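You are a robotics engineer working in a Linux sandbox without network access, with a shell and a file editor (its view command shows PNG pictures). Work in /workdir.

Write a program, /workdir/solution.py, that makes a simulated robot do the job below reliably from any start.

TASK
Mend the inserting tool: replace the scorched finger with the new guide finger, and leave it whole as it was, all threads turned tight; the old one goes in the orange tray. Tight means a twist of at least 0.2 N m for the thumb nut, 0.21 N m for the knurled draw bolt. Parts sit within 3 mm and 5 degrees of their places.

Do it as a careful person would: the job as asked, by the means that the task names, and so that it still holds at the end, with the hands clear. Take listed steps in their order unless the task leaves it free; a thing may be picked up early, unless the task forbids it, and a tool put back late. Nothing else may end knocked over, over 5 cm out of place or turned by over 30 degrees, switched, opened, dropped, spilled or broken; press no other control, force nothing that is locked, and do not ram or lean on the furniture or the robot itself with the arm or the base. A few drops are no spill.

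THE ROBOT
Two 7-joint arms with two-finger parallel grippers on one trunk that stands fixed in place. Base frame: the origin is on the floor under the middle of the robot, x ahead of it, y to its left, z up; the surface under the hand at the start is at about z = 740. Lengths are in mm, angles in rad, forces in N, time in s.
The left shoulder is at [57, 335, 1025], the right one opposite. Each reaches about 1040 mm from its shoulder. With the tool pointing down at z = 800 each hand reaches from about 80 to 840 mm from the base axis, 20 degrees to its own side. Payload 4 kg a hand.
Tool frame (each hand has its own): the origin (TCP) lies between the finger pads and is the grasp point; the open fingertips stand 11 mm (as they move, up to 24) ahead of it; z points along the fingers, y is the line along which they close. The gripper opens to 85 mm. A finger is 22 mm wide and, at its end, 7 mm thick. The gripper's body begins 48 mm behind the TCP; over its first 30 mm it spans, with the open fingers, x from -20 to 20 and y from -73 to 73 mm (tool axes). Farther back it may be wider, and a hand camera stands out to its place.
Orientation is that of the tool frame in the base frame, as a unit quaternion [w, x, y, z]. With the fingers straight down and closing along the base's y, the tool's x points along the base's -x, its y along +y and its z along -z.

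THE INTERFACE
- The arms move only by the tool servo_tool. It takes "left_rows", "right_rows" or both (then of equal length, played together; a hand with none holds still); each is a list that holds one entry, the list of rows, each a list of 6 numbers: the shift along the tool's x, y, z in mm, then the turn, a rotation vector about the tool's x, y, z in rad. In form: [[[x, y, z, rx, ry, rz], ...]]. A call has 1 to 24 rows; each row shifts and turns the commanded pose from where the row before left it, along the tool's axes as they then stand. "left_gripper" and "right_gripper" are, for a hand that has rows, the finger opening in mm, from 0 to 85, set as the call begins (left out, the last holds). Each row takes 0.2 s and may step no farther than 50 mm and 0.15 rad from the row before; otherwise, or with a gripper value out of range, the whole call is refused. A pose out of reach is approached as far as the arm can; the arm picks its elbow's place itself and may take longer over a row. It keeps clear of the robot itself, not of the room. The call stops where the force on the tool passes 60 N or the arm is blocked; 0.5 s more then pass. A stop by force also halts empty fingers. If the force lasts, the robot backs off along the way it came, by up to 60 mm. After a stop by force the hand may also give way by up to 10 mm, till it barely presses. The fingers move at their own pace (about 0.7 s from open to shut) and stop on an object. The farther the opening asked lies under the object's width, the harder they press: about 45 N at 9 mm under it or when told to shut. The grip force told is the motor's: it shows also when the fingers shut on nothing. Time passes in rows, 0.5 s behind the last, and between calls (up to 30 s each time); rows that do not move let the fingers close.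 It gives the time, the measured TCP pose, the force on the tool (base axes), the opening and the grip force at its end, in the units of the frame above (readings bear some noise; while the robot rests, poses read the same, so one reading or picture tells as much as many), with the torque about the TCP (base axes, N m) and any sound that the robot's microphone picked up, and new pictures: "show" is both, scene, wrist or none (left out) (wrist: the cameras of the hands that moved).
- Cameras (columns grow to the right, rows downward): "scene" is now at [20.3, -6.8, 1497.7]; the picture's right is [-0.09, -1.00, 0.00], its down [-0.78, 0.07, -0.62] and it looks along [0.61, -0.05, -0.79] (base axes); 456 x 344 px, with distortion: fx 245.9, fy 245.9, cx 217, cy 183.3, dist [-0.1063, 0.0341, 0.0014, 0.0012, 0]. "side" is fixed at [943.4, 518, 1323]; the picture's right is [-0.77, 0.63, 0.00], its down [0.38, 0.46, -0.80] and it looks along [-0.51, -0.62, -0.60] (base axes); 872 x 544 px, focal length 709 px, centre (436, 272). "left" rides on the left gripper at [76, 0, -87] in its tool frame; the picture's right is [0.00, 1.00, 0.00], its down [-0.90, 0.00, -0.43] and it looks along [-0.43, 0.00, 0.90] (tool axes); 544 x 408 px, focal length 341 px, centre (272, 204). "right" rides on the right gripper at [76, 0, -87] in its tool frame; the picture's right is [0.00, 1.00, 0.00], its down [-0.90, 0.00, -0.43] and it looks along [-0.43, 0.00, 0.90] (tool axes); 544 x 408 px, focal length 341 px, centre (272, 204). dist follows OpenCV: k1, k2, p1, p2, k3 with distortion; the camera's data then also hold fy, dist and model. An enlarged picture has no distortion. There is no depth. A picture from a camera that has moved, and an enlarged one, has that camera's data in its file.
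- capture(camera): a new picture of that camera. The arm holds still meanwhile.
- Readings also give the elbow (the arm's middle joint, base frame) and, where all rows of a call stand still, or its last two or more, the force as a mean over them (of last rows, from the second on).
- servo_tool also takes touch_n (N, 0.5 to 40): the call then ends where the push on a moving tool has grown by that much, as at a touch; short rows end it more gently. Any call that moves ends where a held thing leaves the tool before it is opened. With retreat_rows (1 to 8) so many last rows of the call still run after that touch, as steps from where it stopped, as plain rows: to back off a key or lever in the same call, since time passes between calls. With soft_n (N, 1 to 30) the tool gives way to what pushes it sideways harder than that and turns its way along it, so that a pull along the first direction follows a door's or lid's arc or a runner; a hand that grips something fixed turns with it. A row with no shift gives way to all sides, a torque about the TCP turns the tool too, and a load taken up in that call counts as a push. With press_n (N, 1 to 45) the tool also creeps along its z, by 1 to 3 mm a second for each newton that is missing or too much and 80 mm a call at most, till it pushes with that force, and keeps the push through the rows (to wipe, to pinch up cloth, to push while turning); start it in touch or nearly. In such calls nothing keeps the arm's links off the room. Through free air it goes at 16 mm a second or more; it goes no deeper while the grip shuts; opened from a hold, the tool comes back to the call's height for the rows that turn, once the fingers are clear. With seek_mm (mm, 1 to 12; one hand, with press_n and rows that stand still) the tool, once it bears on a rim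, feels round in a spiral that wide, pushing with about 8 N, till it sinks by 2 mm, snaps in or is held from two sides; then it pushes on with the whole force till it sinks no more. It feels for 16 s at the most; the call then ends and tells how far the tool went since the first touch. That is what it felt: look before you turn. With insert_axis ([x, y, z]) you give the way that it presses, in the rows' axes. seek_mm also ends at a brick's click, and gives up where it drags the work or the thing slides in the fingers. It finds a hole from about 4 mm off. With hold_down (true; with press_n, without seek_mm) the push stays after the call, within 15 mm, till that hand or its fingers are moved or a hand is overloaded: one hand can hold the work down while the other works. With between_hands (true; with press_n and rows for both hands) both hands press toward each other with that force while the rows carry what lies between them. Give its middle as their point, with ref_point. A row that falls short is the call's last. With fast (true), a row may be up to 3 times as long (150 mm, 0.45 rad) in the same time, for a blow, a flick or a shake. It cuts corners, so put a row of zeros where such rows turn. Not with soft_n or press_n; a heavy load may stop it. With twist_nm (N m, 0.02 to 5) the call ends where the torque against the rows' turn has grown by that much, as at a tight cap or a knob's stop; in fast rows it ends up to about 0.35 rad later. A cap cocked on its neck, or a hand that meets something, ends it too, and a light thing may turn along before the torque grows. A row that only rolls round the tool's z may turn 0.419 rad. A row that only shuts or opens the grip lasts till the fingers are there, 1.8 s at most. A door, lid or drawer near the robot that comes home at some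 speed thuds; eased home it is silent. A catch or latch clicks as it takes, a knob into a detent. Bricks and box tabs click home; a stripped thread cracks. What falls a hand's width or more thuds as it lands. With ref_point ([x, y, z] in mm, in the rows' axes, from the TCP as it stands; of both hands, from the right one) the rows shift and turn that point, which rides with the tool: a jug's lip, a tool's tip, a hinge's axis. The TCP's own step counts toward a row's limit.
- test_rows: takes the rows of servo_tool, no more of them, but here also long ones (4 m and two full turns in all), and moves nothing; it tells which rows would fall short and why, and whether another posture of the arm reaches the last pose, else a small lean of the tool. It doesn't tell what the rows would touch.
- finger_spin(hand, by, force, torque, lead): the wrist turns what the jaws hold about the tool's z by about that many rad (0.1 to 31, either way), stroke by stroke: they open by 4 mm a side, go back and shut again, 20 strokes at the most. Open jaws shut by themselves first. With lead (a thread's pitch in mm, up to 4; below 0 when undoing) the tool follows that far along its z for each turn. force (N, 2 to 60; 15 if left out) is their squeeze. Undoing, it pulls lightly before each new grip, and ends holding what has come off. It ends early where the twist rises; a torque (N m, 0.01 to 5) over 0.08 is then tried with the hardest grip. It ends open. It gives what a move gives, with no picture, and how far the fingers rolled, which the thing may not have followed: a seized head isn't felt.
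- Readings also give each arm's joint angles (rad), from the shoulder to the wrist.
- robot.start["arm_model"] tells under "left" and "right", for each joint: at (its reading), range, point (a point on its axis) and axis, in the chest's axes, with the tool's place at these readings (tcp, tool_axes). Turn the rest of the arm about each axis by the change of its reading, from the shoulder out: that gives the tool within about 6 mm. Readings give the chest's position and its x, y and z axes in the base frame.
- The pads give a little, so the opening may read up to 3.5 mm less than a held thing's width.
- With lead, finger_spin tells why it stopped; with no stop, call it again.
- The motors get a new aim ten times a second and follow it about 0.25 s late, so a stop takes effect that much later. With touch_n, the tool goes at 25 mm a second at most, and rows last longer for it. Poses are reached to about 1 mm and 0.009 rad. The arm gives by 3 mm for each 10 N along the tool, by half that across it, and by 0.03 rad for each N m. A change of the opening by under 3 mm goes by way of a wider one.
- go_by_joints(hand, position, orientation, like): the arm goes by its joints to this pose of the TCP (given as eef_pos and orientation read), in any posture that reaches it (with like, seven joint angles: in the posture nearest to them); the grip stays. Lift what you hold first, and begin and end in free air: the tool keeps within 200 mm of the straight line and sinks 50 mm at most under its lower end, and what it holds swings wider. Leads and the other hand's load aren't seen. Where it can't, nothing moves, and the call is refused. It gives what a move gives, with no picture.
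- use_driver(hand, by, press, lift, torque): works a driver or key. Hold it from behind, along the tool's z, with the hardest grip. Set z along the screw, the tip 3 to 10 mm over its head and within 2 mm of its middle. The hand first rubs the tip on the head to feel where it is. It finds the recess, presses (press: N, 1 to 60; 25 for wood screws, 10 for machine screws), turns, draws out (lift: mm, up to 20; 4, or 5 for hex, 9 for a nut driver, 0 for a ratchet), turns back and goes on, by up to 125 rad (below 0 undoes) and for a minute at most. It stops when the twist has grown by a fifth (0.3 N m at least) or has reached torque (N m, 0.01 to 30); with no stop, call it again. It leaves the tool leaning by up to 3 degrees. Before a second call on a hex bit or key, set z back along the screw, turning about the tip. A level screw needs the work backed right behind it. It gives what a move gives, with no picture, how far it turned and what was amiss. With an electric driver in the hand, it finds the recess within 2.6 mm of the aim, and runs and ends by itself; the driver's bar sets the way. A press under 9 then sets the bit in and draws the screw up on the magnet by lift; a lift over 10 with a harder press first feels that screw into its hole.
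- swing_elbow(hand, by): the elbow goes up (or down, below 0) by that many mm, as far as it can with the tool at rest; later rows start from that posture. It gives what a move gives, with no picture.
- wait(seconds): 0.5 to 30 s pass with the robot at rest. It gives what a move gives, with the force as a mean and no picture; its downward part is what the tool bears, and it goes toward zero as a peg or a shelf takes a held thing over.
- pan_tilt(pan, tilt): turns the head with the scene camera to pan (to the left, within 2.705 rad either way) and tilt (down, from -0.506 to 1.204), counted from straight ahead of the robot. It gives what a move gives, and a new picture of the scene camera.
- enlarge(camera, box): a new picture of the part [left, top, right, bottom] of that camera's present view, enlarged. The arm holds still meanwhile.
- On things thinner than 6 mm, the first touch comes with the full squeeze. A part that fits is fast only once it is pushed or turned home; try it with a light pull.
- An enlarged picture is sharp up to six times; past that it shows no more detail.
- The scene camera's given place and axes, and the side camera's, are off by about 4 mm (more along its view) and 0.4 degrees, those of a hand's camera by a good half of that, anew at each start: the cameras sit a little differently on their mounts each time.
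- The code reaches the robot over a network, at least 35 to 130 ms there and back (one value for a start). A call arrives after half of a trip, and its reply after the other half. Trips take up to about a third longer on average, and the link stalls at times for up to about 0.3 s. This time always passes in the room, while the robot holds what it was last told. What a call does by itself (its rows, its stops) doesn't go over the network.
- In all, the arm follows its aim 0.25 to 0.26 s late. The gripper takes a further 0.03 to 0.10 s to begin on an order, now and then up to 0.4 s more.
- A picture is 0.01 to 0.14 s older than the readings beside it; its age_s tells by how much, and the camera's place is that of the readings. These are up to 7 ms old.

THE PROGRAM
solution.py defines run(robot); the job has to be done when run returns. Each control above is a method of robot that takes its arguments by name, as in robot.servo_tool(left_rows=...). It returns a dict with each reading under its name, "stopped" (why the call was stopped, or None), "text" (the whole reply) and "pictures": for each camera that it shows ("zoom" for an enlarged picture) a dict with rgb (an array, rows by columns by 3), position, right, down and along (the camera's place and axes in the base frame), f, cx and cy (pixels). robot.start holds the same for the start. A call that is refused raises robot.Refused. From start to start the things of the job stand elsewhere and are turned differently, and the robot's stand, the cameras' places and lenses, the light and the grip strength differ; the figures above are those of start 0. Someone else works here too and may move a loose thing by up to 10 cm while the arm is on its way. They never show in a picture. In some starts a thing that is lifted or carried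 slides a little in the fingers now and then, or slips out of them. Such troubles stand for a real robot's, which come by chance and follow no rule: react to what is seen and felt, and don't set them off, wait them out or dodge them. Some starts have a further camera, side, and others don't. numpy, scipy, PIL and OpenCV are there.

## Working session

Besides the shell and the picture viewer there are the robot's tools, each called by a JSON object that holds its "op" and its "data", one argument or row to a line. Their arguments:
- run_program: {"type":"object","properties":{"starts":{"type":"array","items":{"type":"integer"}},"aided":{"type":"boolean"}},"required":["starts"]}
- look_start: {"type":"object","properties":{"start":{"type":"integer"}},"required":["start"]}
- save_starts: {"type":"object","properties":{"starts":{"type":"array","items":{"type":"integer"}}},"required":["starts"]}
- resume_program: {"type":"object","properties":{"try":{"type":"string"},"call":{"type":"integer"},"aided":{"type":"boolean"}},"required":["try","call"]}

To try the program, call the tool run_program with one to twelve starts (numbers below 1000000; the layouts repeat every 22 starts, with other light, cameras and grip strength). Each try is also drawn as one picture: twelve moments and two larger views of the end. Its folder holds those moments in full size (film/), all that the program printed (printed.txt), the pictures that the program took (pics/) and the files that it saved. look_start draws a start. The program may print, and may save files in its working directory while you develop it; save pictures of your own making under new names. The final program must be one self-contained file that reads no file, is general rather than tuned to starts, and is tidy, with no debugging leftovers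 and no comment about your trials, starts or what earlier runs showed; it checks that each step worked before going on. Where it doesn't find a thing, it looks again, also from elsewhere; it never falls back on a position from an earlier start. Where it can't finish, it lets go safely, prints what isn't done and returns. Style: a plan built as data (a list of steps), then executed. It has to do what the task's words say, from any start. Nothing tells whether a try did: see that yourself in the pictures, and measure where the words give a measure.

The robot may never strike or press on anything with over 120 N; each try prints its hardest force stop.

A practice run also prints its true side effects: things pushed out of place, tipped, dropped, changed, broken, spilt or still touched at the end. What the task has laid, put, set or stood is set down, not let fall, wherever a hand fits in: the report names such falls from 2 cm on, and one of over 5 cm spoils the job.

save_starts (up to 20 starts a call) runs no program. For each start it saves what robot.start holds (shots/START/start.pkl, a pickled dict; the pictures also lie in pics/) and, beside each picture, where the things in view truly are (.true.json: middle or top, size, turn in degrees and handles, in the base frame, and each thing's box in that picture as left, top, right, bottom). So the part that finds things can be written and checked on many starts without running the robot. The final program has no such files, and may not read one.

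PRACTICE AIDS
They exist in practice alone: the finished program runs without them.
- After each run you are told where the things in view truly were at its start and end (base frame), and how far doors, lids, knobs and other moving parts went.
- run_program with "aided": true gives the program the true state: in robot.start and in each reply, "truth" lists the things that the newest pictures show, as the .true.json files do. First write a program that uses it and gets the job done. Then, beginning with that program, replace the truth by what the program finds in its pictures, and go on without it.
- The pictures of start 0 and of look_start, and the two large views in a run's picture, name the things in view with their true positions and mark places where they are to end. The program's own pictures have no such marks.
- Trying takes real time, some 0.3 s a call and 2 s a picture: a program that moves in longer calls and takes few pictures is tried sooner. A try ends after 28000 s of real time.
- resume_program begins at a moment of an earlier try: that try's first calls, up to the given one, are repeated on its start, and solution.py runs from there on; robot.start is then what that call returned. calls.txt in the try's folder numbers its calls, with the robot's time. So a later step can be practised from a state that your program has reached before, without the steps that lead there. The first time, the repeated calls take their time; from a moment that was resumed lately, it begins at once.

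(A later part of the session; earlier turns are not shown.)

```bash
cd /workdir && cat src/d_arm.py src/e_bench.py src/g_plan.py
```

```text
# ---------------------------------------------------------------- one arm

class Arm:
    """Keeps track of an arm's commanded pose and moves it to poses in the base frame."""

    def __init__(self, robot, side):
        self.robot, self.side = robot, side
        model = robot.start["arm_model"][side]
        joints, axes = np.array(model["point"]), np.array(model["axis"])
        self.shoulder = np.array(robot.start["chest position"]) + at(joints[0], joints[1][2])
        self.upper, self.fore = norm(joints[3] - joints[1]), norm(joints[5] - joints[3])
        self.wrist = norm(np.array(model["tcp"]) - joints[5])
        self.roll_sign = np.sign(axes[6] @ np.array(model["tool_axes"][2]))
        self.outward = 1.0 if side == "left" else -1.0
        self.mount = self.table = None      # of the hand camera, once it is calibrated
        self.shift = np.zeros(3)            # makes this arm's readings agree with the other's
        self.held = self.hold = None        # the thing in the hand and the grip on it
        self.read(robot.start)
        self.resync()

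    def read(self, reply):
        def get(name):
            return reply[f"{self.side}_{name}"]

        w, x, y, z = get("orientation")
        self.p, self.R = np.array(get("eef_pos")) + self.shift, Rotation.from_quat([x, y, z, w]).as_matrix()
        self.force = np.array(reply.get(f"{self.side}_mean force", get("force")))
        self.twist = float(np.array(get("wrist_torque")) @ UP)
        self.opening, self.roll = get("opening"), self.roll_sign * get("joint angles")[6]
        self.stopped = reply.get("stopped") or ("out of reach" if "out of reach" in reply.get("text", "") else "")

    def resync(self):
        """Take the commanded pose from the measured one, less what the arm gives under load."""
        push = self.R.T @ self.force if norm(self.force) > 2 else np.zeros(3)
        self.aim_p, self.aim_R = self.p - self.R @ (push * [0.15, 0.15, 0.3]), self.R
        self.fixes = 1

    def posture(self, p, R):
        """Spare reach, wrist bend and wrist roll at a pose, with the elbow up and a little out."""
        reach = p - self.wrist * R[:, 2] - self.shoulder
        d = norm(reach)
        u = reach / d
        along = min((d * d + self.upper ** 2 - self.fore ** 2) / (2 * d), self.upper)
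        up = unit(UP - u * u[2])
        elbow = 0.94 * up + 0.34 * self.outward * np.cross(up, u)
        x, y, z = R.T @ unit(reach - along * u - np.sqrt(self.upper ** 2 - along ** 2) * elbow)
        return self.upper + self.fore - d, np.arccos(np.clip(z, -1, 1)), np.arctan2(-y, x)

    def strain(self, p, R):
        """How awkward a pose is: about 1 where it nears a limit of the arm, far more beyond."""
        spare, bend, roll = self.posture(p, R)
        across = -self.outward * bearing(p - self.wrist * R[:, 2] - self.shoulder)
        excess = np.array([(10 - spare) / 6, 3 - spare, (spare - 330) / 30, (across - 0.88) / 0.07, (bend - 1.9) / 0.1,
                           (0.4 - bend) / 0.12, (abs(roll - 0.25 * self.outward) - 2.3) / 0.2])
        return float(np.exp(np.minimum(excess, 30)).sum())

    def eased(self, p, R, spare=14):
        """R, leaned towards the shoulder as far as it takes to bring p within reach."""
        axis = np.cross(UP, unit(flat(self.shoulder - p)))
        for lean in np.arange(0, 1.2, 0.01):
            if self.posture(p, turn(axis * lean) @ R)[0] >= spare:
                return turn(axis * lean) @ R
        return R

    def rolled(self, p, R, roll):
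        """R, turned about its own z so that the wrist has this roll."""
        return R @ about_z(roll - self.posture(p, R)[2])

    def path(self, p0, R0, p, R, speed):
        """Poses, a row apart, up to (p, R), rolling the way that keeps the wrist in range."""
        lean = swing(R0[:, 2], R[:, 2])
        roll = turn_of((turn(lean) @ R0).T @ R)[2]

        def pose(t, roll):
            return p0 + t * (p - p0), turn(t * lean) @ R0 @ about_z(t * roll)

        def winding(roll):
            rolls = np.unwrap([self.posture(*pose(t, roll))[2] for t in np.linspace(0, 1, 13)])
            return abs(rolls[-1] + 2 * np.pi * round((self.roll - rolls[0]) / (2 * np.pi)))

        if abs(roll) > 0.3:
            roll = min((roll, roll - np.sign(roll) * 2 * np.pi), key=winding)
        n = int(np.ceil(max(norm(p - p0) / (0.2 * speed), np.hypot(norm(lean), roll) / 0.135, 1)))
        return [pose(i / n, roll) for i in range(1, n + 1)]

    def servo(self, poses, opening=None, **options):
        """Play poses; returns True if the call was stopped or fell short before their end."""
        if opening is not None:
            options[f"{self.side}_gripper"] = float(opening)
        for i in range(0, len(poses), 24):
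            part = [(self.aim_p, self.aim_R)] + poses[i:i + 24]
            rows = [[float(v) for v in (*R0.T @ (p - p0), *turn_of(R0.T @ R))]
                    for (p0, R0), (p, R) in zip(part, part[1:])]
            self.read(self.robot.servo_tool(**{f"{self.side}_rows": [rows]}, **options))
            self.aim_p, self.aim_R = part[-1]
            if self.stopped:
                self.resync()
            elif norm(self.force) < 2.5:
                self.fixes = min(self.fixes + 1, 5)
                self.aim_p = self.aim_p + (self.p - self.aim_p) / self.fixes
                self.aim_R = turn(turn_of(self.R @ self.aim_R.T) / self.fixes) @ self.aim_R
            self.follow_load()
            if self.stopped:
                return True
        return False

    def follow_load(self):
        if self.held:
            thing = self.held
            thing.p, thing.Q = self.hold.part(self.p, self.R)
            if "left the tool" in self.stopped or self.opening < max(self.hold.width - 6, 1):
                thing.place, self.held = "lost", None
                raise Slipped(f"the {thing.name} slipped out of the hand")

    def move(self, p, R=None, speed=200, opening=None, rest=0, **options):
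        R = self.aim_R if R is None else R
        return self.servo(self.path(self.aim_p, self.aim_R, p, R, speed) + [(p, R)] * rest, opening, **options)

    def go(self, p, R=None, **options):
        """A move through free air that has to arrive."""
        if self.move(p, R, **options) and norm(self.p - p) > 3:
            raise Trouble(f"the {self.side} hand did not get to {np.round(p)}: {self.stopped}")

    def unwind(self):
        """From high over the table, go by the joints to the arm's plainest posture."""
        self.read(self.robot.go_by_joints(hand=self.side, position=at(self.shoulder + [440, 0, 0], 1090).tolist(),
                                          orientation=[0, 1, 0, 0], like=[0, 0.5, -0.3, 1.3, 0.2, 1.4, 0]))
        self.resync()
        self.follow_load()

    def settle(self, p, R, within=0.6):
        """Trim what is left of the hand's error across the table."""
        for _ in range(2):
            error = flat(self.p - p)
            if np.abs(error).max() < within:
                break
            self.aim_p = at(p, self.aim_p[2]) + 0.75 * error
            self.go(p, R, rest=1)

    def rolling(self, angle, p):
        """Poses at p that turn the hand clockwise, as seen from the wrist."""
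        n = int(np.ceil(abs(angle) / 0.41))
        return [(p, self.aim_R @ about_z(angle * i / n)) for i in range(1, n + 1)]

    def roll_to(self, R, sense):
        """The roll, in this sense, that brings the hand round to R."""
        return sense * ((sense * turn_of(self.aim_R.T @ R)[2] + 0.5) % (2 * np.pi) - 0.5)

    def roll_by(self, angle, sink=0.0, **options):
        """Sink a little and then roll; returns how far the hand went."""
        p, R = self.aim_p - sink * UP, self.aim_R
        if self.servo([(p, R)] * bool(sink) + self.rolling(angle, p), **options):
            return -self.roll_to(R, -np.sign(angle))
        return angle

    def fingers(self, opening):
        self.servo([(self.aim_p, self.aim_R)], opening)

    def look(self):
        """A picture from the hand camera. If it shows that the held part has slid, the hold is put right."""
        view = View(self.robot.capture(camera=self.side)["pictures"][self.side], self.table)
        view.remount(np.zeros(6) if self.mount is None else self.mount, self.shift)
        boxes = hand_boxes(self.opening)[:8] + [0, 0, 0, 1, 1, 1, 0]
        boxes[:, 3:6] += 0.7 * boxes[:, 6:]
        view.hidden = view.mask([Piece(block(2 * dx, 2 * dy, z - dz, z + dz, x, y)).moved(self.p, self.R)
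                                 for x, y, z, dx, dy, dz, _ in boxes], margin=2)
        if self.held:
            self.check_load(view)
            view.hidden |= view.mask(self.held.pieces(), margin=12)
        return view

    def check_load(self, view):
        """Fit the held part to the view, as it was gripped and as it would be after sliding or tipping."""
        thing = self.held
        pads = self.p + self.R[:, 2] * (pad_reach(self.opening) - 6)

        def fit(drop, pivot):
            def pose_of(values):
                tipping = turn(self.R[:, 1] * (pivot + values[3]))
                return pads + tipping @ (thing.p - pads) + self.R @ values[:3] - drop * UP, tipping @ thing.Q

            values, support = fit_edges([view], thing.kind.shape, pose_of, [1.5, 0.7, 1.5, 0.05], (12, 8, 5, 4))
            p, Q = pose_of(values)
            shift = np.linalg.norm(thing.kind.points @ (Q - thing.Q).T + p - thing.p, axis=1).max()
            return support - 0.01 * min(shift, 10) - 0.1 * bool(drop or pivot), shift, p, Q

        starts = itertools.product((0, 5, 10), (0, -0.25, 0.25, -0.5, 0.5))
        support, shift, p, Q = max(itertools.starmap(fit, starts), key=lambda found: found[0])
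        if support > 0.3 and shift > 6.5 + len(thing.shunned):
            print(f"the {thing.name} has slid by {shift:.0f} mm in the fingers")
            thing.p, thing.Q, thing.shunned = p, Q, (*thing.shunned, self.hold.axes)
            self.hold_on(thing, replace(self.hold, exact=False))

    def hold_on(self, thing, grip):
        """Note how the thing sits between the shut fingers, which have centred it."""
        offset, axes = thing.Q.T @ (self.p - thing.p), thing.Q.T @ self.aim_R
        self.hold = replace(grip, offset=offset - axes[:, 1] * (offset @ axes[:, 1]), axes=axes)
        self.held, thing.place = thing, "hand"


# ---------------------------------------------------------------- the bench

class Bench:
    """What is known of the table: the things on it and where it has been seen bare."""

    CELL = 10.0

    def __init__(self, centre):
        steps = np.arange(-600, 601, self.CELL)
        self.centre = centre
        self.cells = at(centre, TABLE) + np.array([[(x, y, 0) for y in steps] for x in steps])
        self.bare = np.zeros(self.cells.shape[:2], bool)
        self.heights = np.zeros(self.bare.shape)    # of what stands on the table and is no part of the job
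        self.things = {}
        self.unknown = np.zeros((0, 3))

    def add(self, thing):
        self.things[thing.name] = thing

    def others(self, thing=None):
        return [other for other in self.things.values() if other is not thing and other.place not in ("hand", "lost")]

    def pieces(self, without=None):
        return [piece for thing in self.others(without) for piece in thing.pieces()]

    def obstacles(self, without=None):
        return np.concatenate([self.unknown] + [piece.filling @ thing.Q.T + thing.p for thing in self.others(without)
                                                for piece in thing.kind.shape if piece.solid])

    def index(self, points):
        found = np.round((points[..., :2] - self.cells[0, 0, :2]) / self.CELL).astype(int)
        return tuple(np.moveaxis(np.clip(found, 0, len(self.cells) - 1), -1, 0))

    def covered(self, without=None):
        covered = np.zeros(self.bare.shape, np.uint8)
        for piece in self.pieces(without):
            cv2.fillConvexPoly(covered, cv2.convexHull(np.int32(self.index(piece.points)[::-1]).T.copy()), 1)
        return covered > 0

    def taken(self, view, without=None):
        """The pixels that the known things account for. What lies on a floor differs from it in colour."""
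        pieces = [piece for piece in self.pieces(without) if piece.solid]
        taken = view.mask([piece for piece in pieces if not piece.floor], margin=2)
        for floor in (piece for piece in pieces if piece.floor):
            taken |= view.plain(view.mask([floor]) > (taken | view.hidden))
        return taken

    def note(self, view):
        """Mark the cells that the view shows as bare."""
        pixels = view.pixel(self.cells)
        seen = view.shows(pixels, view.hidden | view.mask(self.pieces(), margin=3))
        self.bare |= seen & (view.sample(cv2.erode(view.likeness("table"), np.ones((3, 3))), pixels) > 0.5)
        self.raise_unknown()

    def give_up(self, spot, radius):
        """Do not count on the table round this spot any more."""
        self.bare &= np.linalg.norm(self.cells - at(spot, TABLE), axis=2) > radius

    def count_along(self, marked, aim, distances):
        """For each cell, how many marked cells lie at these distances on its way to a point."""
        way = at(aim, TABLE) - self.cells
        way /= np.maximum(np.linalg.norm(way, axis=2, keepdims=True), 1)
        return np.sum([marked[self.index(self.cells + way * d)] for d in distances], 0)

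    def raise_unknown(self):
        """Whatever stands beyond bare table, such as the leaflet, is taken to rise steeply away from the tool."""
        unknown = ~ndimage.binary_closing(self.bare | ndimage.binary_dilation(self.covered(), iterations=2))
        unknown &= self.count_along(self.bare, np.zeros(3), range(20, 420, 20)) > 2
        depth = unknown * self.count_along(unknown, self.centre, range(0, 140, 10))
        self.heights = ndimage.grey_dilation(20 * depth, 5)
        contours = []
        for height in range(50, 290, 20):
            above = self.heights[::2, ::2] > height
            contours.append(self.cells[::2, ::2][above & ~ndimage.binary_erosion(above)] + height * UP)
        self.unknown = np.concatenate(contours)

    def table_test(self):
        """A test whether a spot lies over the known part of the table."""
        table = ndimage.binary_closing(self.bare | self.covered(), iterations=4)
        table = ndimage.binary_dilation(table, iterations=2)
        return lambda spot: table[self.index(spot)]

    def spots(self, thing, Q):
        """Spots where the thing, turned by Q, has bare table all round; the less, the more a spot costs."""
        outline = np.round((thing.kind.points - thing.kind.middle) @ Q[1::-1].T / self.CELL).astype(np.int32)
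        under = cv2.fillConvexPoly(np.zeros((21, 21), np.uint8), cv2.convexHull(outline + 10), 1)
        room = self.CELL * cv2.erode(ndimage.distance_transform_edt(self.bare & ~self.covered(thing)), under)
        room[1::2] = room[:, 1::2] = 0
        from_high = self.CELL * ndimage.distance_transform_edt(self.heights < 110)
        costs = 1.5 * np.exp((28 - room) / 18) + 1.5 * np.exp((100 - from_high) / 25)
        return costs[room > 27], self.cells[room > 27]


# ---------------------------------------------------------------- the plan

PLAN = [
    ("find_tool",), ("survey",),
    ("unscrew", "draw bolt"), ("bring", "draw bolt", "table"),
    ("bring", "guide cap", "table"),
    ("bring", "stripper", "table"),
    ("unscrew", "first nut"), ("bring", "first nut", "table"),
    ("unscrew", "second nut"), ("bring", "second nut", "table"),
    ("bring", "clamp ring", "table"),
    ("find_scorched",), ("bring", "scorched finger", "tray"),
    ("bring", "new finger", "tool"),
    ("bring", "clamp ring", "tool"),
    ("bring", "second nut", "tool"), ("screw_on", "second nut"),
    ("bring", "first nut", "tool"), ("screw_on", "first nut"),
    ("bring", "stripper", "tool"),
    ("bring", "guide cap", "tool"),
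    ("bring", "draw bolt", "tool"), ("screw_on", "draw bolt"),
    ("withdraw",),
]


def in_words(step):
    skill, *names = step
    return f"{skill.replace('_', ' ')} {' to '.join('the ' + name for name in names)}".strip()


def run(robot):
    worker = Worker(robot)
    for index, (skill, *names) in enumerate(PLAN):
        try:
            getattr(worker, skill)(*names)
        except (Trouble, robot.Refused) as trouble:
            print(f"Stopped: {trouble}.")
            print(f"Not done: {'; '.join(map(in_words, PLAN[index:]))}.")
            worker.stand_down()
            return
    print("The tool is mended.")
```

```bash
cd /workdir && sed -n 1,345p src/f_job.py
```

```text
# ---------------------------------------------------------------- the worker

@dataclass
class Goal:
    """A pose in which a part may be left."""
    cost: float
    place: str
    p: np.ndarray
    Q: np.ndarray


@dataclass
class Move:
    """A way to bring a part to a goal."""
    arm: Arm
    grip: Grip
    goal: Goal


SEATED = ("tool", "holder")
FEELING_ROUND = [r * heading(a + r) for r, count in ((0, 1), (1.6, 6), (3.2, 10)) for a in around(count)]


class Worker:
    """The skills that the plan is made of. One arm works at a time while the other waits aside."""

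    HOVER = 35          # the hand stops this far over a grip before it goes in
    STROKE = 4.6        # how far the wrist turns a thread in one go
    ENOUGH = 0.31       # a twist (N m) that is safely over what counts as tight
    TRIES = 9           # how often a part is picked up or offered to its place before giving up

    def __init__(self, robot):
        self.robot = robot
        self.arms = [Arm(robot, side) for side in ("left", "right")]
        self.arm = self.bench = self.body = None
        self.turns = {}

    # ------------------------------------------------------------ moving about

    def travel(self, p, R, opening=None):
        """Go to a pose; where a joint comes to its end on the way, begin again from a plain posture."""
        arm = self.arm
        if self.cross(p, R, opening):
            return
        if arm.stopped == "out of reach":
            high = at(arm.p + 0.25 * (arm.shoulder - arm.p), 1070)
            arm.move(at(arm.p, 950), arm.eased(at(arm.p, 950), arm.R))
            arm.move(high, arm.eased(high, arm.R))
            if arm.p[2] > 1040:
                arm.unwind()
                if self.cross(p, R, opening):
                    return
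        raise Trouble(f"the {arm.side} hand did not get to {np.round(p)}: {arm.stopped}")

    def cross(self, p, R, opening):
        """Go to a pose, no higher than it takes to clear everything on the way. Returns whether it arrived."""
        arm, points = self.arm, self.bench.obstacles() if self.bench else np.zeros((0, 3))
        boxes = np.r_[hand_boxes(arm.opening), hand_boxes(opening or arm.opening)]
        speed = 120 if arm.held else 220
        p0, R0 = arm.aim_p, arm.aim_R

        def gap(p, R):
            load = clearance(arm.held.kind.boxes, *arm.hold.part(p, R), points) if arm.held else 20
            return min(clearance(boxes, p, R, points), load)

        routes = []
        for z in np.arange(min(p0[2], p[2]), 1080, 15).tolist() or [0]:
            start, end = at(p0, max(p0[2], z)), at(p, max(p[2], z))
            across = arm.path(start, R0, end, R, speed)
            least = min(gap(*pose) for pose in [(start, R0)] + across[:-1])
            routes.append((min(least, 8) - 0.02 * z, start, end, across))
            if least >= 8:
                break
        _, start, end, across = max(routes, key=lambda route: route[0])
        if start[2] > p0[2] + 1:
            arm.go(start, arm.eased(start, R0, 6), speed=speed)
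        poses = across + (arm.path(end, R, p, R, speed) if end[2] > p[2] else [])
        poses = [(q, arm.eased(q, S, 6)) for q, S in poses[:-1]] + [(p, R)] * 2
        rows, last = [], (arm.aim_p, arm.aim_R)
        for pose in poses:
            rows, last = rows + arm.path(*last, *pose, 240), pose
        return not arm.servo(rows, opening) or norm(arm.p - p) < 3 and norm(turn_of(arm.R.T @ R)) < 0.03

    def park(self, arm):
        self.arm = arm
        self.travel(np.array([250, 560 * arm.outward, 1100]), hand_axes(0.87 * arm.outward), 85)
        self.arm = None

    def use(self, arm):
        if arm is not self.arm:
            if self.arm:
                self.park(self.arm)
            self.arm = arm
            arm.unwind()
        if arm.mount is None and self.body:
            self.calibrate([self.look_at(self.body.p, 330, wide=True)])

    # ------------------------------------------------------------ looking

    def look_at(self, target, distance, wide=False, roll=None):
        """A picture from the hand camera. For a wide one the hand leans so that it looks straight down."""
        arm, points = self.arm, self.bench.obstacles()
        boxes, options = hand_boxes(85) + [0, 0, 0, 0, 0, 0, 10], []
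        for yaw, farther in itertools.product(around(18), (0, 60, 130)):
            sight = np.array([76, 0, -87]) + (distance + farther) * unit([-0.33 if wide else -0.27, 0, 0.95])
            R = hand_axes(yaw, -0.33 * wide)
            for _ in range(3):
                R = arm.eased(target - R @ sight, R, 18)
            p = target - R @ sight
            wanted = abs(arm.posture(p, R)[2] - (arm.roll if roll is None else roll))
            lean = np.arccos(-R[2, 2]) * (not wide)
            options.append((arm.strain(p, R) + crowding(boxes, p, R, points) + 2 * lean + farther / 8
                            + wanted * (0.15 if roll is None else 3), p, R))
        self.travel(*min(options, key=lambda option: option[0])[1:], None if arm.held else 85)
        return arm.look()

    def calibrate(self, views):
        """Find the hand camera's true seat, and the tool's place, from views all round the tool."""
        arm, body = self.arm, self.body
        shape = tool_with([name for name, thing in self.bench.things.items()
                           if name in ASSEMBLY and thing.place == "tool"]).shape
        views = views + [self.look_at(body.p + 25 * UP, 255, roll=roll) for roll in (0, -2.1, 2.1)]

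        def pose_of(values):
            for view in views:
                view.remount(values[4:])
            return body.p + values[:3], about_z(values[3]) @ body.Q

        values, support = fit_edges(views, shape, pose_of, [5, 5, 2, 0.05, 2, 2, 2, 0.005, 0.005, 0.005],
                                    reaches=(10, 8, 6, 4, 2.5, 2, 2))
        if support < 0.55:
            raise Trouble("the tool does not look as it should")
        p, Q = pose_of(values)
        samples = [(view, view.pixel(np.r_[disc(100, 0), disc(115, 0)] + p)) for view in views]
        arm.table = np.median(np.concatenate([view.sample(view.rgb, spots[None])[0, view.shows(spots)]
                                              for view, spots in samples]), 0)
        if all(other.mount is None for other in self.arms):
            self.place_tool(p, Q)
        else:
            arm.shift = body.p - p
            arm.p, arm.aim_p = arm.p + arm.shift, arm.aim_p + arm.shift
        arm.mount = values[4:]
        for view in views:
            view.table, view.maps = arm.table, {}
            view.remount(arm.mount, arm.shift)
            self.bench.note(view)

    def place_tool(self, p, Q):
        self.body = Thing("tool's body", BODY, p, Q)
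        self.bench.add(self.body)
        for name, (kind, offset, angle) in ASSEMBLY.items():
            seat = p + Q @ offset, Q @ about_z(angle)
            self.bench.add(Thing(name, kind, *seat, seat, "tool"))

    def spot_in(self, view, kind):
        """The likeliest pose of a thing of this kind in a wide view, or None."""
        on_table = self.bench.table_test()

        def likely(spot):
            return norm(spot - self.body.p) < 450 if kind in (TRAY, HOLDER) else on_table(spot)

        attitudes = [Q for rest in kind.rests for Q in kind.attitudes(rest)]
        found = view.search(kind, attitudes, self.body.p[2], self.bench.taken(view), likely)
        sureness, p, Q = sighting(view, kind, *found)
        return (p, Q) if sureness > (0.22 if kind in (TRAY, HOLDER) else 0.12) else None

    def look_closely(self, thing, roll=None):
        breadth, _, height = np.ptp(thing.kind.points, axis=0)
        return self.look_at(thing.middle, 190 + 0.7 * breadth + 0.3 * height, roll=roll)

    def locate(self, thing):
        """Look closely at a loose thing; where it is not as it was left, search round about."""
        kind, last = thing.kind, at(thing.middle, TABLE)
        if thing.place == "table":
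            view = self.look_closely(thing)
            match = view.match_near(kind, thing.p, thing.Q, self.bench.taken(view, thing))
            sureness, p, Q = sighting(view, kind, *match)
            if sureness > 0.24:
                thing.p, thing.Q = p, Q
                return
            print(f"the {thing.name} is not as it was left; looking for it")
        thing.place = "lost"
        rings = [r * heading(a + bearing(-last)) for r, count in ((130, 3), (280, 6)) for a in around(count)]
        searches = [(last, 280, None), (last, 380, 1.5), (last, 280, -1.5), *((last + v, 380, None) for v in rings)]
        for i, (target, distance, roll) in enumerate(searches):
            if self.bench.table_test()(target) and norm(flat(target - self.arm.shoulder)) < 900:
                view = self.look_at(target, distance, wide=True, roll=roll)
                self.bench.note(view)
                found = self.spot_in(view, kind)
                if found and self.study(thing, *found, needed=max(0.4 - 0.05 * i, 0.24)):
                    return
        raise Trouble(f"the {thing.name} is nowhere to be seen")

    def study(self, thing, p, Q, needed):
        """Make sure from two sides of a thing that was sighted in a pose. Returns whether it is there."""
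        kind, tray, former = thing.kind, self.bench.things["tray"], thing.Q
        thing.p, thing.Q, thing.place = p, Q, "table"
        roll = np.copysign(1.2, self.arm.roll)
        views = [self.look_closely(thing, roll), self.look_closely(thing, -roll)]
        thing.place = "lost"
        levels = [self.body.p[2]] + [piece.points[:, 2].max() for piece in self.bench.pieces() if piece.floor]
        sureness, p, Q = from_two_sides(views, list(map(self.bench.taken, views)), kind, thing.middle, levels)
        if sureness < needed:
            return False
        turned_over = kind.fold and not lying(Q) and Q[:, 0] @ former[:, 0] < 0
        thing.p, thing.Q, thing.place = p, Q @ about_z(np.pi * bool(turned_over)), "table"
        if np.linalg.norm((kind.points @ Q.T + p - self.body.p)[:, :2], axis=1).min() < 92:
            thing.place = "flange"
        elif thing is not tray and np.all(np.abs(tray.Q.T @ (thing.middle - tray.p)) < [60, 50, 22]):
            thing.place = "tray"
        return True

    # ------------------------------------------------------------ planning a move

    def choose(self, thing, place):
        """The easiest move to the place or, if there is none, to where the part can be gripped anew."""
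        stages = [lambda: self.holder_goals() if thing.kind is FINGER else []]
        stages += [lambda rest=rest: self.table_goals(thing, rest) for rest in thing.kind.rests]
        if place != "table":
            stages.insert(0, lambda: self.seat_goals(thing) if place == "tool" else self.tray_goals())
        for goals in stages:
            move = self.easiest(thing, sorted(goals(), key=lambda goal: goal.cost))
            if move:
                return move
        raise Trouble(f"neither hand can move the {thing.name}")

    def easiest(self, thing, goals):
        points, best, bound = self.bench.obstacles(thing), None, 40

        def effort(arm, grip, pose):
            hand, R = grip.hand(pose.p, pose.Q)
            if R[2, 2] > -0.3 or abs(R[2, 1]) > 0.45:
                return np.inf
            rise = max(thing.kind.rise * (pose.place in SEATED), self.HOVER)
            return arm.strain(hand, R) + 0.5 * arm.strain(hand + UP * rise, R) + 100 * R[2, 1] ** 2

        def tightness(grip, pose):
            return crowding(hand_boxes(grip.opening), *grip.hand(pose.p, pose.Q), points)

        if thing.place == "hand":
            picks = [(0, self.arm, self.arm.hold)]
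        else:
            picks = [(grip.cost + effort(arm, grip, thing) + 2.5 * (arm is not self.arm)
                      + 3 * sum(np.sum(grip.axes * axes) > 2.8 for axes in thing.shunned), arm, grip)
                     for arm in self.arms for grip in thing.kind.grips]
        for first, arm, grip in sorted(picks, key=lambda pick: pick[0]):
            if first < bound and thing.place != "hand":
                first += tightness(grip, thing)
            for goal in goals:
                if first + goal.cost > bound - 0.3 or goal.place == "tool" and not grip.exact:
                    break
                for spin in (-grip.yaw, np.pi - grip.yaw) if lying(goal.Q) else (0,):
                    spun = replace(goal, Q=goal.Q @ about_z(spin))
                    total = first + goal.cost + effort(arm, grip, spun)
                    total += tightness(grip, spun) if total < bound else 0
                    if total < bound:
                        best, bound = Move(arm, grip, spun), total
        return best

    def table_goals(self, thing, rest):
        """Places on the table that are near, roomy and well within the arm's reach."""
        kind, goals = thing.kind, []
        for Q in turned_round(about_z(bearing(thing.Q[:, 0])) @ rest, 12 if kind.fold or lying(rest) else 8):
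            costs, spots = self.bench.spots(thing, Q)
            reach = np.linalg.norm((spots - self.arm.shoulder)[:, :2], axis=1)
            costs += np.linalg.norm((spots - thing.p)[:, :2], axis=1) / 120 + 0.1 * norm(turn_of(Q @ thing.Q.T))
            costs += np.exp((reach - 720) / 12) + np.exp((330 - reach) / 30)
            goals += [Goal(costs[k], "table", kind.resting(at(spots[k], self.body.p[2]), Q), Q)
                      for k in np.argsort(costs)[:16]]
        return goals

    def seat_goals(self, thing):
        p, Q = thing.seat
        if thing.kind is NUT:
            Q = self.thread_pose(thing, 0)[1] @ hand_axes(0).T
        return [Goal(0 if a == 0 or thing.kind.thread else 2.5, "tool", p + UP * thing.kind.thread, Q @ about_z(a))
                for a in around(thing.kind.fold or 12)]

    def holder_goals(self):
        holder = self.bench.things["holder"]
        return [Goal(0, "holder", holder.p + 4 * UP, holder.Q @ about_z(a)) for a in around(2)]

    def tray_goals(self):
        """The finger's foot comes down to one side of the tray's floor, so that it lies down across the middle."""
        floor = self.bench.things["tray"].p + 7 * UP
        return [Goal(cost, "tray", floor - 39 * unit(flat(Q[:, 2])), Q)
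                for tilt, cost in ((70, 0), (62, 0.6), (52, 2), (40, 5), (85, 5)) for Q in turned_round(tipped(tilt), 16)]

    # ------------------------------------------------------------ handling parts

    def pick(self, thing, place):
        """Take a part with the hand and the grip that suit where it is to go."""
        self.use(self.choose(thing, place).arm)
        if thing.place == "holder":
            self.locate(self.bench.things["holder"])
            goal = min(self.holder_goals(), key=lambda goal: norm(goal.Q - thing.Q))
            thing.p, thing.Q = goal.p, goal.Q
        elif thing.place == "table":
            self.locate(thing)
        move = self.choose(thing, place)
        self.use(move.arm)
        self.take(thing, move.grip)

    def take(self, thing, grip):
        """Grip a part and lift it free."""
        arm, place = self.arm, thing.place
        p, R = grip.hand(thing.p, thing.Q)
        self.travel(p + UP * self.HOVER, R, grip.opening)
        arm.settle(p + UP * self.HOVER, R)
        if not self.descend(p, R) or not self.closes_on(grip, p, R):
            self.give_way(thing, grip)
        arm.hold_on(thing, replace(grip, exact=grip.exact and place != "tool"))
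        for limit in (8, 14):
            if not arm.move(p + UP * (thing.kind.rise if place in SEATED else 15), R, speed=25, touch_n=limit):
                return
        self.lower(p, R, 3)
        self.let_go(place)
        thing.shunned += (grip.axes,)
        if thing.kind.thread and place == "tool":
            self.unscrew(thing.name)
        raise Missed(f"the {thing.name} did not come free")

    def descend(self, p, R):
        """Go down round a part with open fingers. Returns whether nothing was in the way."""
        return not self.arm.move(p, R, speed=25, touch_n=5) or self.arm.aim_p[2] < p[2] + 3

    def closes_on(self, grip, p, R, squeeze=0.0, within=0.6):
        self.arm.settle(p, R, within)
        self.arm.fingers(squeeze)
        return -4.5 < self.arm.opening - grip.width < 3.5

    def give_way(self, thing, grip):
        """After a miss: a part in its seat gets a second try, any other is looked for."""
        self.arm.fingers(grip.opening)
        self.back_off()
        if thing.place not in SEATED or thing.shunned:
            thing.place = "lost"
        thing.shunned += (grip.axes,)
        raise Missed(f"the fingers did not find the {thing.name}")

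    def back_off(self):
        p = self.arm.aim_p + UP * self.HOVER
        self.arm.go(p, self.arm.eased(p, self.arm.aim_R, 6), speed=70)

    def let_go(self, place):
```

```bash
cd /workdir && sed -n 345,700p src/f_job.py; cat src/dev.py
```

```text
    def let_go(self, place):
        arm = self.arm
        arm.held.place, arm.held = place, None
        arm.fingers(arm.hold.opening)
        self.back_off()

    def lower(self, p, R, limit, beyond=7):
        """Go down to just below p, gently at the end. Returns how far over p the hand was stopped."""
        arm = self.arm
        if not (arm.aim_p[2] > p[2] + 9 and arm.move(p + 6 * UP, R, speed=22, touch_n=limit)):
            arm.move(p - beyond * UP, R, speed=10, touch_n=limit)
        return arm.aim_p[2] - p[2]

    def warmth(self, view, patch, without=None):
        """The share of a patch on which the view shows warm colours, known things apart."""
        area = view.mask([Piece(patch)]) > (view.hidden | view.mask(self.bench.pieces(without), margin=8))
        return view.likeness("warm")[area].mean() if area.any() else float(without is not None)

    def put_down(self, goal):
        """Set the held part down on the table or in the tray, after a last look at the spot."""
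        arm, thing, hold, tray = self.arm, self.arm.held, self.arm.hold, self.bench.things["tray"]
        hand, R = hold.hand(goal.p, goal.Q)
        under = (goal.p + thing.kind.points @ goal.Q.T) * [1, 1, 0] + self.body.p[2] * UP
        self.travel(hand + self.HOVER * UP, R)
        view = arm.look()
        if arm.hold is not hold:
            return
        if goal.place == "tray":
            as_expected = self.warmth(view, tray.p + disc(45, 4), tray) > 0.85
        else:
            as_expected = self.warmth(view, np.concatenate([under + shift for shift in disc(20, 0)])) < 0.08
        if as_expected:
            if -14 < self.lower(hand, R, 3, beyond=15) < 12:
                thing.p, thing.Q = at(thing.p, goal.p[2]), goal.Q
                return self.let_go(goal.place)
            self.back_off()
        print(f"the place for the {thing.name} is not as it was; choosing anew")
        if goal.place == "table":
            self.bench.give_up(under.mean(0), 60)

    def insert(self, goal):
        """Lower the held part into its seat, feeling round where it catches."""
        arm, thing, hold = self.arm, self.arm.held, self.arm.hold
        hand, R = hold.hand(goal.p, goal.Q)
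        if thing.kind is NUT:
            R = arm.rolled(hand, R, -self.STROKE / 2)
        above, centre, lowest = hand + UP * thing.kind.rise, hand, np.inf
        self.travel(above + 20 * UP, arm.eased(above + 20 * UP, R, 6))
        for i, shift in enumerate(FEELING_ROUND):
            if i < 2:
                arm.look()
            if arm.hold is not hold:
                break
            if i:
                arm.move(arm.aim_p + 3 * UP, R, speed=20)
                arm.move(at(centre + shift, arm.aim_p[2]), R, speed=20, touch_n=8)
            else:
                arm.go(above, R, speed=50, rest=1)
                arm.settle(above, R)
            height = self.lower(centre + shift, R, 7 if i else 4)
            if height < lowest - 3:
                centre, lowest = at(arm.aim_p, hand[2]), height
            if height < -6:
                break
            if height < thing.kind.leeway and (thing.kind is not NUT or self.starts_thread()):
                if height > 1 and not thing.kind.thread:
                    self.press_home()
                thing.p, thing.Q = goal.p, goal.Q
                return self.let_go(goal.place)
        if arm.hold is hold:
            print(f"the {thing.name} does not go in; gripping it anew")
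            thing.shunned += (hold.axes,)
            arm.hold = replace(hold, exact=False)
        if arm.aim_p[2] < above[2]:
            arm.move(at(arm.aim_p, above[2]), R, speed=25, touch_n=12)

    def press_home(self):
        """Push the held part down while it circles a little."""
        p, R = self.arm.aim_p, self.arm.aim_R
        self.arm.servo([(p + 0.9 * heading(a), R) for a in around(12, 4 * np.pi)] + [(p, R)] * 2, press_n=10)
        self.arm.resync()

    def deliver(self, thing, place):
        if place == "tray":
            self.locate(self.bench.things["tray"])
        goal = self.choose(thing, place).goal
        if goal.place in SEATED:
            self.insert(goal)
        else:
            self.put_down(goal)

    def recover(self, thing):
        """After a slip: a part that fell right over a seat is felt for there, any other is looked for."""
        arm = self.arm
        arm.fingers(arm.hold.opening)
        self.back_off()
        seats = [Goal(0, "tool", thing.seat[0] + UP * thing.kind.thread, thing.seat[1])]
        for seat in seats + self.holder_goals() * (thing.kind is FINGER):
            if norm(flat(thing.p - seat.p)) < 5 and not lying(thing.Q):
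                thing.p, thing.Q, thing.place = seat.p, seat.Q, seat.place

    # ------------------------------------------------------------ threads

    def thread_pose(self, thing, roll):
        """The hand's pose for turning a nut or the bolt; it keeps one height all along the thread."""
        arm, grip = self.arm, thing.kind.grips[0]
        pinch = thing.seat[0] + UP * (thing.kind.points[:, 2].max() - 4)
        ahead = pad_reach(grip.width) - (3 if thing.kind is NUT else 7)
        R = arm.eased(pinch + UP * ahead, hand_axes(bearing(pinch - arm.shoulder)), 11)
        p = pinch - R[:, 2] * ahead
        return p, arm.rolled(p, R, roll)

    def regrip(self, thing, sense, squeeze=0.0):
        """Take hold of a nut or the bolt with the wrist wound back for a stroke; sense 1 screws on, -1 off."""
        arm, grip = self.arm, thing.kind.grips[0]
        p, R = self.thread_pose(thing, -sense * self.STROKE / 2)
        if norm(arm.p - p) > 8:
            self.travel(p + UP * self.HOVER, arm.eased(p + UP * self.HOVER, R, 8), grip.opening)
            arrived = self.descend(p, R)
        else:
            arm.fingers(grip.opening)
            arm.servo(arm.rolling(arm.roll_to(R, -sense), arm.aim_p) + [(p, R)] * 2)
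            arrived = True
        if not arrived or not self.closes_on(grip, p, R, squeeze, 0.9):
            self.give_way(thing, grip)

    def follows_pull(self):
        """Whether the gripped part rises with a light pull."""
        arm = self.arm
        p, before = arm.aim_p, arm.p[2]
        arm.move(p + 5 * UP, speed=12, touch_n=6)
        return arm.p[2] > before + 2.5 and arm.force[2] > -4

    def starts_thread(self):
        """Give the held nut its first turn, so that it is fast before it is let go."""
        arm = self.arm
        turned = arm.roll_by(self.STROKE, sink=1.2, twist_nm=0.12)
        if not arm.stopped and not self.follows_pull():
            return True
        arm.roll_by(-turned)
        return False

    def end_turning(self, thing):
        self.arm.fingers(thing.kind.grips[0].opening)
        self.back_off()

    def tighten(self, thing):
        """Turn on in small steps, with the hardest grip. Returns False if the thread still runs freely."""
        arm, twists = self.arm, []
        for _ in range(3):
            self.regrip(thing, 1)
            for _ in range(22):
                arm.roll_by(0.07)
                twists.append(arm.twist)
                if sorted(twists)[-2:][0] >= self.ENOUGH:
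                    return True
                if len(twists) >= 12 and max(twists) < 0.11:
                    return False
        if np.mean(sorted(twists)[-6:]) < 0.26:
            raise Trouble(f"the {thing.name} takes no more than {max(twists):.2f} N m")
        return True

    def run_down(self, thing):
        """Screw a part on until it is tight. Returns False if its thread does not take it all the way down."""
        arm, needed = self.arm, self.turns[thing.name]
        turned = self.STROKE if thing.kind is NUT else 0.0
        while turned < needed + 25:
            self.regrip(thing, 1, thing.kind.grips[0].width - 4.5)
            before, turned = turned, turned + arm.roll_by(self.STROKE, sink=0.9, twist_nm=0.12)
            if (arm.stopped or turned > needed + self.STROKE) and self.tighten(thing):
                return turned > needed - 2.5 * self.STROKE
            if before < 2 * self.STROKE - 1 <= turned and self.follows_pull():
                self.lower(arm.aim_p - 5 * UP, arm.aim_R, 3)
                return False
        return False

    # ------------------------------------------------------------ the steps of the plan

    def find_tool(self):
        for arm in self.arms:
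            self.park(arm)
        tool = tool_with(ASSEMBLY)
        for pan in (None, 0.0, 0.8, -0.8, 1.5, -1.5):
            reply = self.robot.capture(camera="scene") if pan is None else self.robot.pan_tilt(pan=pan, tilt=0.9)
            view = View(reply["pictures"]["scene"])
            score, p, Q = view.search(tool, tool.attitudes()[::2], TABLE, view.hidden)
            if score < 0.3:
                continue
            self.bench = Bench(p)
            self.place_tool(p, Q)
            self.arm = min(self.arms, key=lambda arm: norm(flat(p - arm.shoulder)))
            self.arm.unwind()
            view = self.look_at(p, 380, wide=True)
            score, p, Q = view.search(tool, tool.attitudes(), TABLE, view.hidden * 0)
            support, p, Q = fit_pose([view], tool, p, Q, (5, 5, 2))
            if score * support > 0.25:
                self.place_tool(p, Q)
                self.bench.note(view)
                return self.calibrate([view])
            self.park(self.arm)
        raise Trouble("the tool is nowhere to be seen")

    def survey(self):
        """Map the table on both sides of the tool and find the tray and the spare finger's holder."""
        bench, body = self.bench, self.body
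        wanted = {"tray": TRAY, "holder": HOLDER}
        for i, angle in enumerate(np.radians((0, 180, 45, -45, 135, -135, 90, -90))):
            view = self.look_at(body.p + (230 if i < 2 else 320) * body.Q @ heading(angle), 400, wide=True)
            for name, kind in wanted.items():
                found = name not in bench.things and self.spot_in(view, kind)
                if found:
                    bench.add(Thing(name, kind, *found))
            bench.note(view)
            if i and wanted.keys() <= bench.things.keys():
                holder = bench.things["holder"]
                if holder.Q[:, 0] @ (holder.p - body.p) < 0:
                    holder.Q = holder.Q @ about_z(np.pi)
                return bench.add(Thing("new finger", FINGER, holder.p + 4 * UP, holder.Q, place="holder"))
        raise Trouble("the " + " and the ".join(wanted.keys() - bench.things.keys()) + " cannot be seen")

    def unscrew(self, name):
        """Undo a thread. A nut stays in the hand; the bolt is left loose, to be drawn out with another grip."""
        thing, turned = self.bench.things[name], 0.0
        self.use(min(self.arms, key=lambda arm: norm(flat(thing.p - arm.shoulder)) + 60 * (arm is not self.arm)))
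        arm, known = self.arm, self.turns.get(name, 0.0)
        while turned < 75 and thing.place == "tool":
            try:
                self.regrip(thing, -1)
            except Missed as miss:
                print(miss)
                continue
            turned -= arm.roll_by(-self.STROKE, sink=-0.3)
            before, self.turns[name] = arm.p, known or turned
            if turned > 2 * self.STROKE - 1 and self.follows_pull():
                thing.p = thing.seat[0] + UP * thing.kind.thread
                if thing.kind is NUT:
                    thing.p = thing.p + arm.p - before
                    return arm.hold_on(thing, NUT.grips[0])
                arm.move(before + 0.5 * UP, speed=10, touch_n=3)
                return self.end_turning(thing)
        if thing.place == "tool" or not turned:
            raise Trouble(f"the {name} does not come off its thread")

    def bring(self, name, place):
        """Move a part to the table, the tray or its seat in the tool, finding it again whenever it gets away."""
        thing = self.bench.things[name]
        thing.shunned = ()
        for _ in range(self.TRIES):
            try:
                if thing.place == "lost":
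                    self.locate(thing)
                if thing.place == place != "tool":
                    return
                if thing.place != "hand":
                    self.pick(thing, place)
                self.deliver(thing, place)
                if thing.place == place:
                    return
            except Missed as miss:
                print(f"{miss}; trying again")
            except Slipped as slip:
                print(f"{slip}; trying again")
                self.recover(thing)
        raise Trouble(f"the {name} could not be brought to the {place}")

    def find_scorched(self):
        """Tell the scorched finger from the sound ones by its colour."""
        fingers = [self.bench.things[name] for name in SLOTS]
        rust, area = np.zeros(len(fingers)), np.ones(len(fingers))
        for i, roll in enumerate((0, 1.8, -1.8, 0.9, -0.9)):
            view = self.look_at(self.body.p + 60 * UP, 200, roll=roll)
            labels = np.zeros_like(view.hidden)
            for k in sorted(range(len(fingers)), key=lambda k: -norm(fingers[k].middle - view.origin)):
                blade = Piece(block(4, 6, 35, 70)).moved(fingers[k].p, fingers[k].Q)
                labels[view.mask([blade]) > view.hidden] = k + 1
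            rust += [view.likeness("rust")[labels == k + 1].sum() for k in range(len(fingers))]
            area += [(labels == k + 1).sum() for k in range(len(fingers))]
            second, first = np.sort(rust / area)[-2:]
            if i and first > 0.25 and first > 2 * second:
                old = fingers[int(np.argmax(rust / area))]
                self.bench.things["scorched finger"] = self.bench.things.pop(old.name)
                self.bench.things["new finger"].seat = old.seat
                old.name, old.kind = "scorched finger", SCORCHED
                return
        raise Trouble("no finger looks scorched")

    def screw_on(self, name):
        thing = self.bench.things[name]
        for _ in range(3):
            try:
                tight = self.run_down(thing)
                self.end_turning(thing)
                if tight:
                    thing.p = thing.seat[0]
                    return
            except Missed as miss:
                print(miss)
            print(f"the {name} does not run down its thread; setting it on anew")
            self.bring(name, "tool")
        raise Trouble(f"the {name} does not run down its thread")

    def withdraw(self):
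        if self.arm:
            self.park(self.arm)

    def stand_down(self):
        """Leave off safely: set down what the hand holds, open it and take it away."""
        def unload():
            if self.arm.held:
                self.bring(self.arm.held.name, "table")

        def open_up():
            if self.arm.held:
                self.arm.move(at(self.arm.aim_p, TABLE), speed=20, touch_n=3)
            self.arm.held = None
            self.arm.fingers(min(self.arm.opening + 12, 85))
            self.back_off()

        for step in (unload, open_up, self.withdraw) if self.arm else ():
            try:
                step()
            except (Trouble, self.robot.Refused) as trouble:
                print(f"While leaving off: {trouble}.")




import time, pickle, json, traceback, sys, builtins
np.set_printoptions(precision=1,suppress=True,linewidth=200)
MODEL=pickle.loads(MODELBYTES)
STATE=STATEBYTES
STOP=STOPSTEP
LOG=open('log.txt','w',buffering=1)
def log(*a): builtins.print(*a,file=LOG)
def print(*a): builtins.print(*a,flush=True);log('!!',*a)
class Logged:
    def __init__(s,robot):
        s._r=robot;s.start=dict(robot.start);s.Refused=robot.Refused;s.n=0;s.seen={};s.loads=[];s.truth=s.start.get('truth');s.t=0;s.aided='truth' in s.start
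        s.start.setdefault('arm_model',MODEL)
    def __getattr__(s,name):
        f=getattr(s._r,name)
        def g(**k):
            try:r=f(**k)
            except s.Refused as e:
                log('  REFUSED',name,e,k);raise
            s.n+=1;s.t=r.get('time_s',s.t)
            if r.get('truth'):
                s.truth=r['truth']
                for t in s.truth:
                    if 'centre' in t and ('leaflet' in t['name'] or 'tray' in t['name']):
                        o=s.seen.setdefault(t['name'],t['centre'])
                        if 2<norm(np.array(o)-t['centre'])<200:print('MOVED',t['name'],o,t['centre'],'by call',s.n);s.seen[t['name']]=t['centre']
            if name in('enlarge','capture','test_rows','pan_tilt'):
                log(f'  #{s.n} {name}',k.get('camera'),k.get('box'));return r
            h=k.get('hand') or ('left' if 'left_rows' in k else 'right')
            w,x,y,z=r[h+'_orientation'];R=Rotation.from_quat([x,y,z,w]).as_matrix()
            extra=[l[:110] for l in r['text'].split('\n') if l and not l.startswith(('left_','right_','chest','head','time_s','left joints','right joints'))]
            o={a:(len(b[0]) if a.endswith('rows') else (round(b,2) if isinstance(b,float) else b)) for a,b in k.items() if a!='hand'}
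            o=' '.join(f"{a.replace('left_','').replace('right_','')[:5]}={b}" for a,b in o.items())
            log(f"  #{s.n} [{r['time_s']}] {h[0]} {o}:",np.array(r[h+'_eef_pos']),'lean',np.degrees(R[:2,2]),'y%.0f'%np.degrees(np.arctan2(R[1,0],R[0,0])),'F',np.array(r.get(h+'_mean force',r[h+'_force'])),'T',r[h+'_wrist_torque'][2],'op',r[h+'_opening'],round(r[h+'_grasp_force']),'j7 %.1f'%r[h+'_joint angles'][6],'el',np.round(10*np.array(r[h+'_joint angles'][:3])).astype(int),np.round(r[h+'_elbow']).astype(int),*extra)
            return r
        return g
def true_of(lg,thing):
    if thing is None:return ''
    key={'first nut':'nut','second nut':'nut','new finger':'guide finger','tray':'tray','holder':'zzz'}.get(thing.name,thing.name)
    c=[t for t in lg.truth or [] if 'centre' in t and key in t['name']]
    if not c:return ''
    t=min(c,key=lambda t:norm(np.array(t['centre'])-thing.middle))
    return f"TRUE-belief {np.array(t['centre'])-thing.middle} at {t['centre']} yaw {t['yaw']} (belief {np.degrees(bearing(thing.Q[:,0])):.0f}) tilt {t['tilt']} (belief {tilt_of(thing.Q)})"
def dump(w):
    return dict(arms=[(a.mount,a.table,a.shift) for a in w.arms],arm=w.arms.index(w.arm) if w.arm else None,turns=w.turns,
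      bench=w.bench and (w.bench.cells[60,60],np.packbits(w.bench.bare),[(t.name,[k for k,v in globals().items() if v is t.kind][0],t.p,t.Q,t.seat,t.place) for t in w.bench.things.values()]))
def restore(w,d):
    for a,(m,t,s) in zip(w.arms,d['arms']):a.mount,a.table,a.shift=m,t,s;a.p=a.p+s;a.resync()
    w.arm=None if d['arm'] is None else w.arms[d['arm']];w.turns=d['turns']
    c,bare,things=d['bench'];w.bench=Bench(c);w.bench.bare=np.unpackbits(bare)[:121*121].reshape(121,121)>0
    for n,k,p,Q,seat,place in things:w.bench.add(Thing(n,globals()[k],p,Q,seat,place))
    w.body=w.bench.things["tool's body"];w.bench.raise_unknown()
def instrument(w,lg):
    def wrap(name,before=None,after=None):
        f=getattr(w,name)
        def g(*a,**k):
            if before:before(*a,**k)
            t=time.time();r=f(*a,**k)
            if after:after(r,time.time()-t,*a,**k)
            return r
        setattr(w,name,g)
    def refresh(*a):
        if lg.aided:
            try:lg.capture(camera='side')
            except lg.Refused:pass
    def chose(m,dt,thing,place):
        g=m.goal;hp,R=m.grip.hand(g.p,g.Q);sp,S=m.grip.hand(thing.p,thing.Q)
        log(f'> choose {thing.name} {thing.place}->{g.place} {m.arm.side} exact {m.grip.exact} gripyaw {np.degrees(m.grip.yaw):.0f} tilt {np.degrees(np.arccos(np.clip(-m.grip.axes[2,2],-1,1))):.0f} off {m.grip.offset} to {g.p} yaw {np.degrees(bearing(g.Q[:,0])):.0f} tilt {np.degrees(np.arccos(np.clip(g.Q[2,2],-1,1))):.0f} posture',np.array(m.arm.posture(sp,S)),np.array(m.arm.posture(hp,R)),f'{dt:.1f}s')
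    wrap('choose',after=chose)
    wrap('take',before=lambda th,g:(refresh(),log('> take',th.name,th.place,true_of(lg,th))),after=lambda r,dt,th,g:log('> taken',th.name,true_of(lg,th)))
    wrap('lower',before=lambda *a,**k:log('> lower',true_of(lg,w.arm.held)),after=lambda r,dt,*a,**k:log(f'> height {r:.1f}'))
    def lg_go(r,dt,place):log('> released',last[0].name,true_of(lg,last[0]))
    last=[None]
    wrap('let_go',before=lambda place:last.__setitem__(0,w.arm.held),after=lg_go)
    wrap('locate',after=lambda r,dt,th:log('> located',th.name,th.place,th.p,true_of(lg,th),f'{dt:.0f}s'))
    wrap('study',before=lambda th,p,Q,needed:log('> study',th.name,p+Q@th.kind.middle,'tilt',tilt_of(Q)))
    wrap('calibrate',after=lambda r,dt,v:log('> calibrated',w.arm.side,w.body.p,np.degrees(bearing(w.body.Q[:,0])).round(2),w.arm.mount[:3],np.degrees(w.arm.mount[3:]),w.arm.shift))
    wrap('recover',before=lambda th:(refresh(),log('> recover',th.name,th.place,true_of(lg,th))))
    G=globals()
    def spy(name):
        f=G[name]
        def g(*a):
            r=f(*a);log(f'> {name} {r[0]:.2f}',r[1],'tilt',tilt_of(r[2]),f'(match {a[2]:.2f})' if name=='sighting' else '');return r
        G[name]=g
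    spy('sighting');spy('from_two_sides')
    for a in w.arms:
        def look(a=a,f=a.look):
            if a.held:lg.loads.append((lg.n+1,a.held.name,kind_name(a.held.kind),a.side,a.p,a.R,a.opening,a.held.p,a.held.Q,a.mount,a.table,a.shift));pickle.dump(lg.loads,open('loads.pkl','wb'))
            v=f()
            if a.held:log('> load',a.held.name,true_of(lg,a.held))
            return v
        a.look=look
    if 'scenario' in G:scenario(w,lg,wrap)
def tilt_of(Q):return round(np.degrees(np.arccos(np.clip(Q[2,2],-1,1))))
def kind_name(kind):return [k for k,v in globals().items() if v is kind][0]
def run(robot):
    lg=Logged(robot);w=Worker(lg);first=0
    if STATE:
        first,lg.n,d=pickle.loads(STATE);restore(w,d)
    instrument(w,lg);states={};times=[]
    for index,(skill,*names) in list(enumerate(PLAN))[first:STOP]:
        log(f'=== {index} {skill} {names} call {lg.n} t={lg.t}');t0=lg.t
        states[index]=(index,lg.n,dump(w));pickle.dump(states,open('states.pkl','wb'))
        try:getattr(w,skill)(*names)
        except Exception as e:
            log(traceback.format_exc());print(f'FAILED step {index} {skill} {names} call {lg.n}: {type(e).__name__} {e}');w.stand_down();break
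    else:
        states[index+1]=(index+1,lg.n,dump(w));pickle.dump(states,open('states.pkl','wb'));print('done',lg.t,lg.n,{k:round(v) for k,v in w.turns.items()})
```

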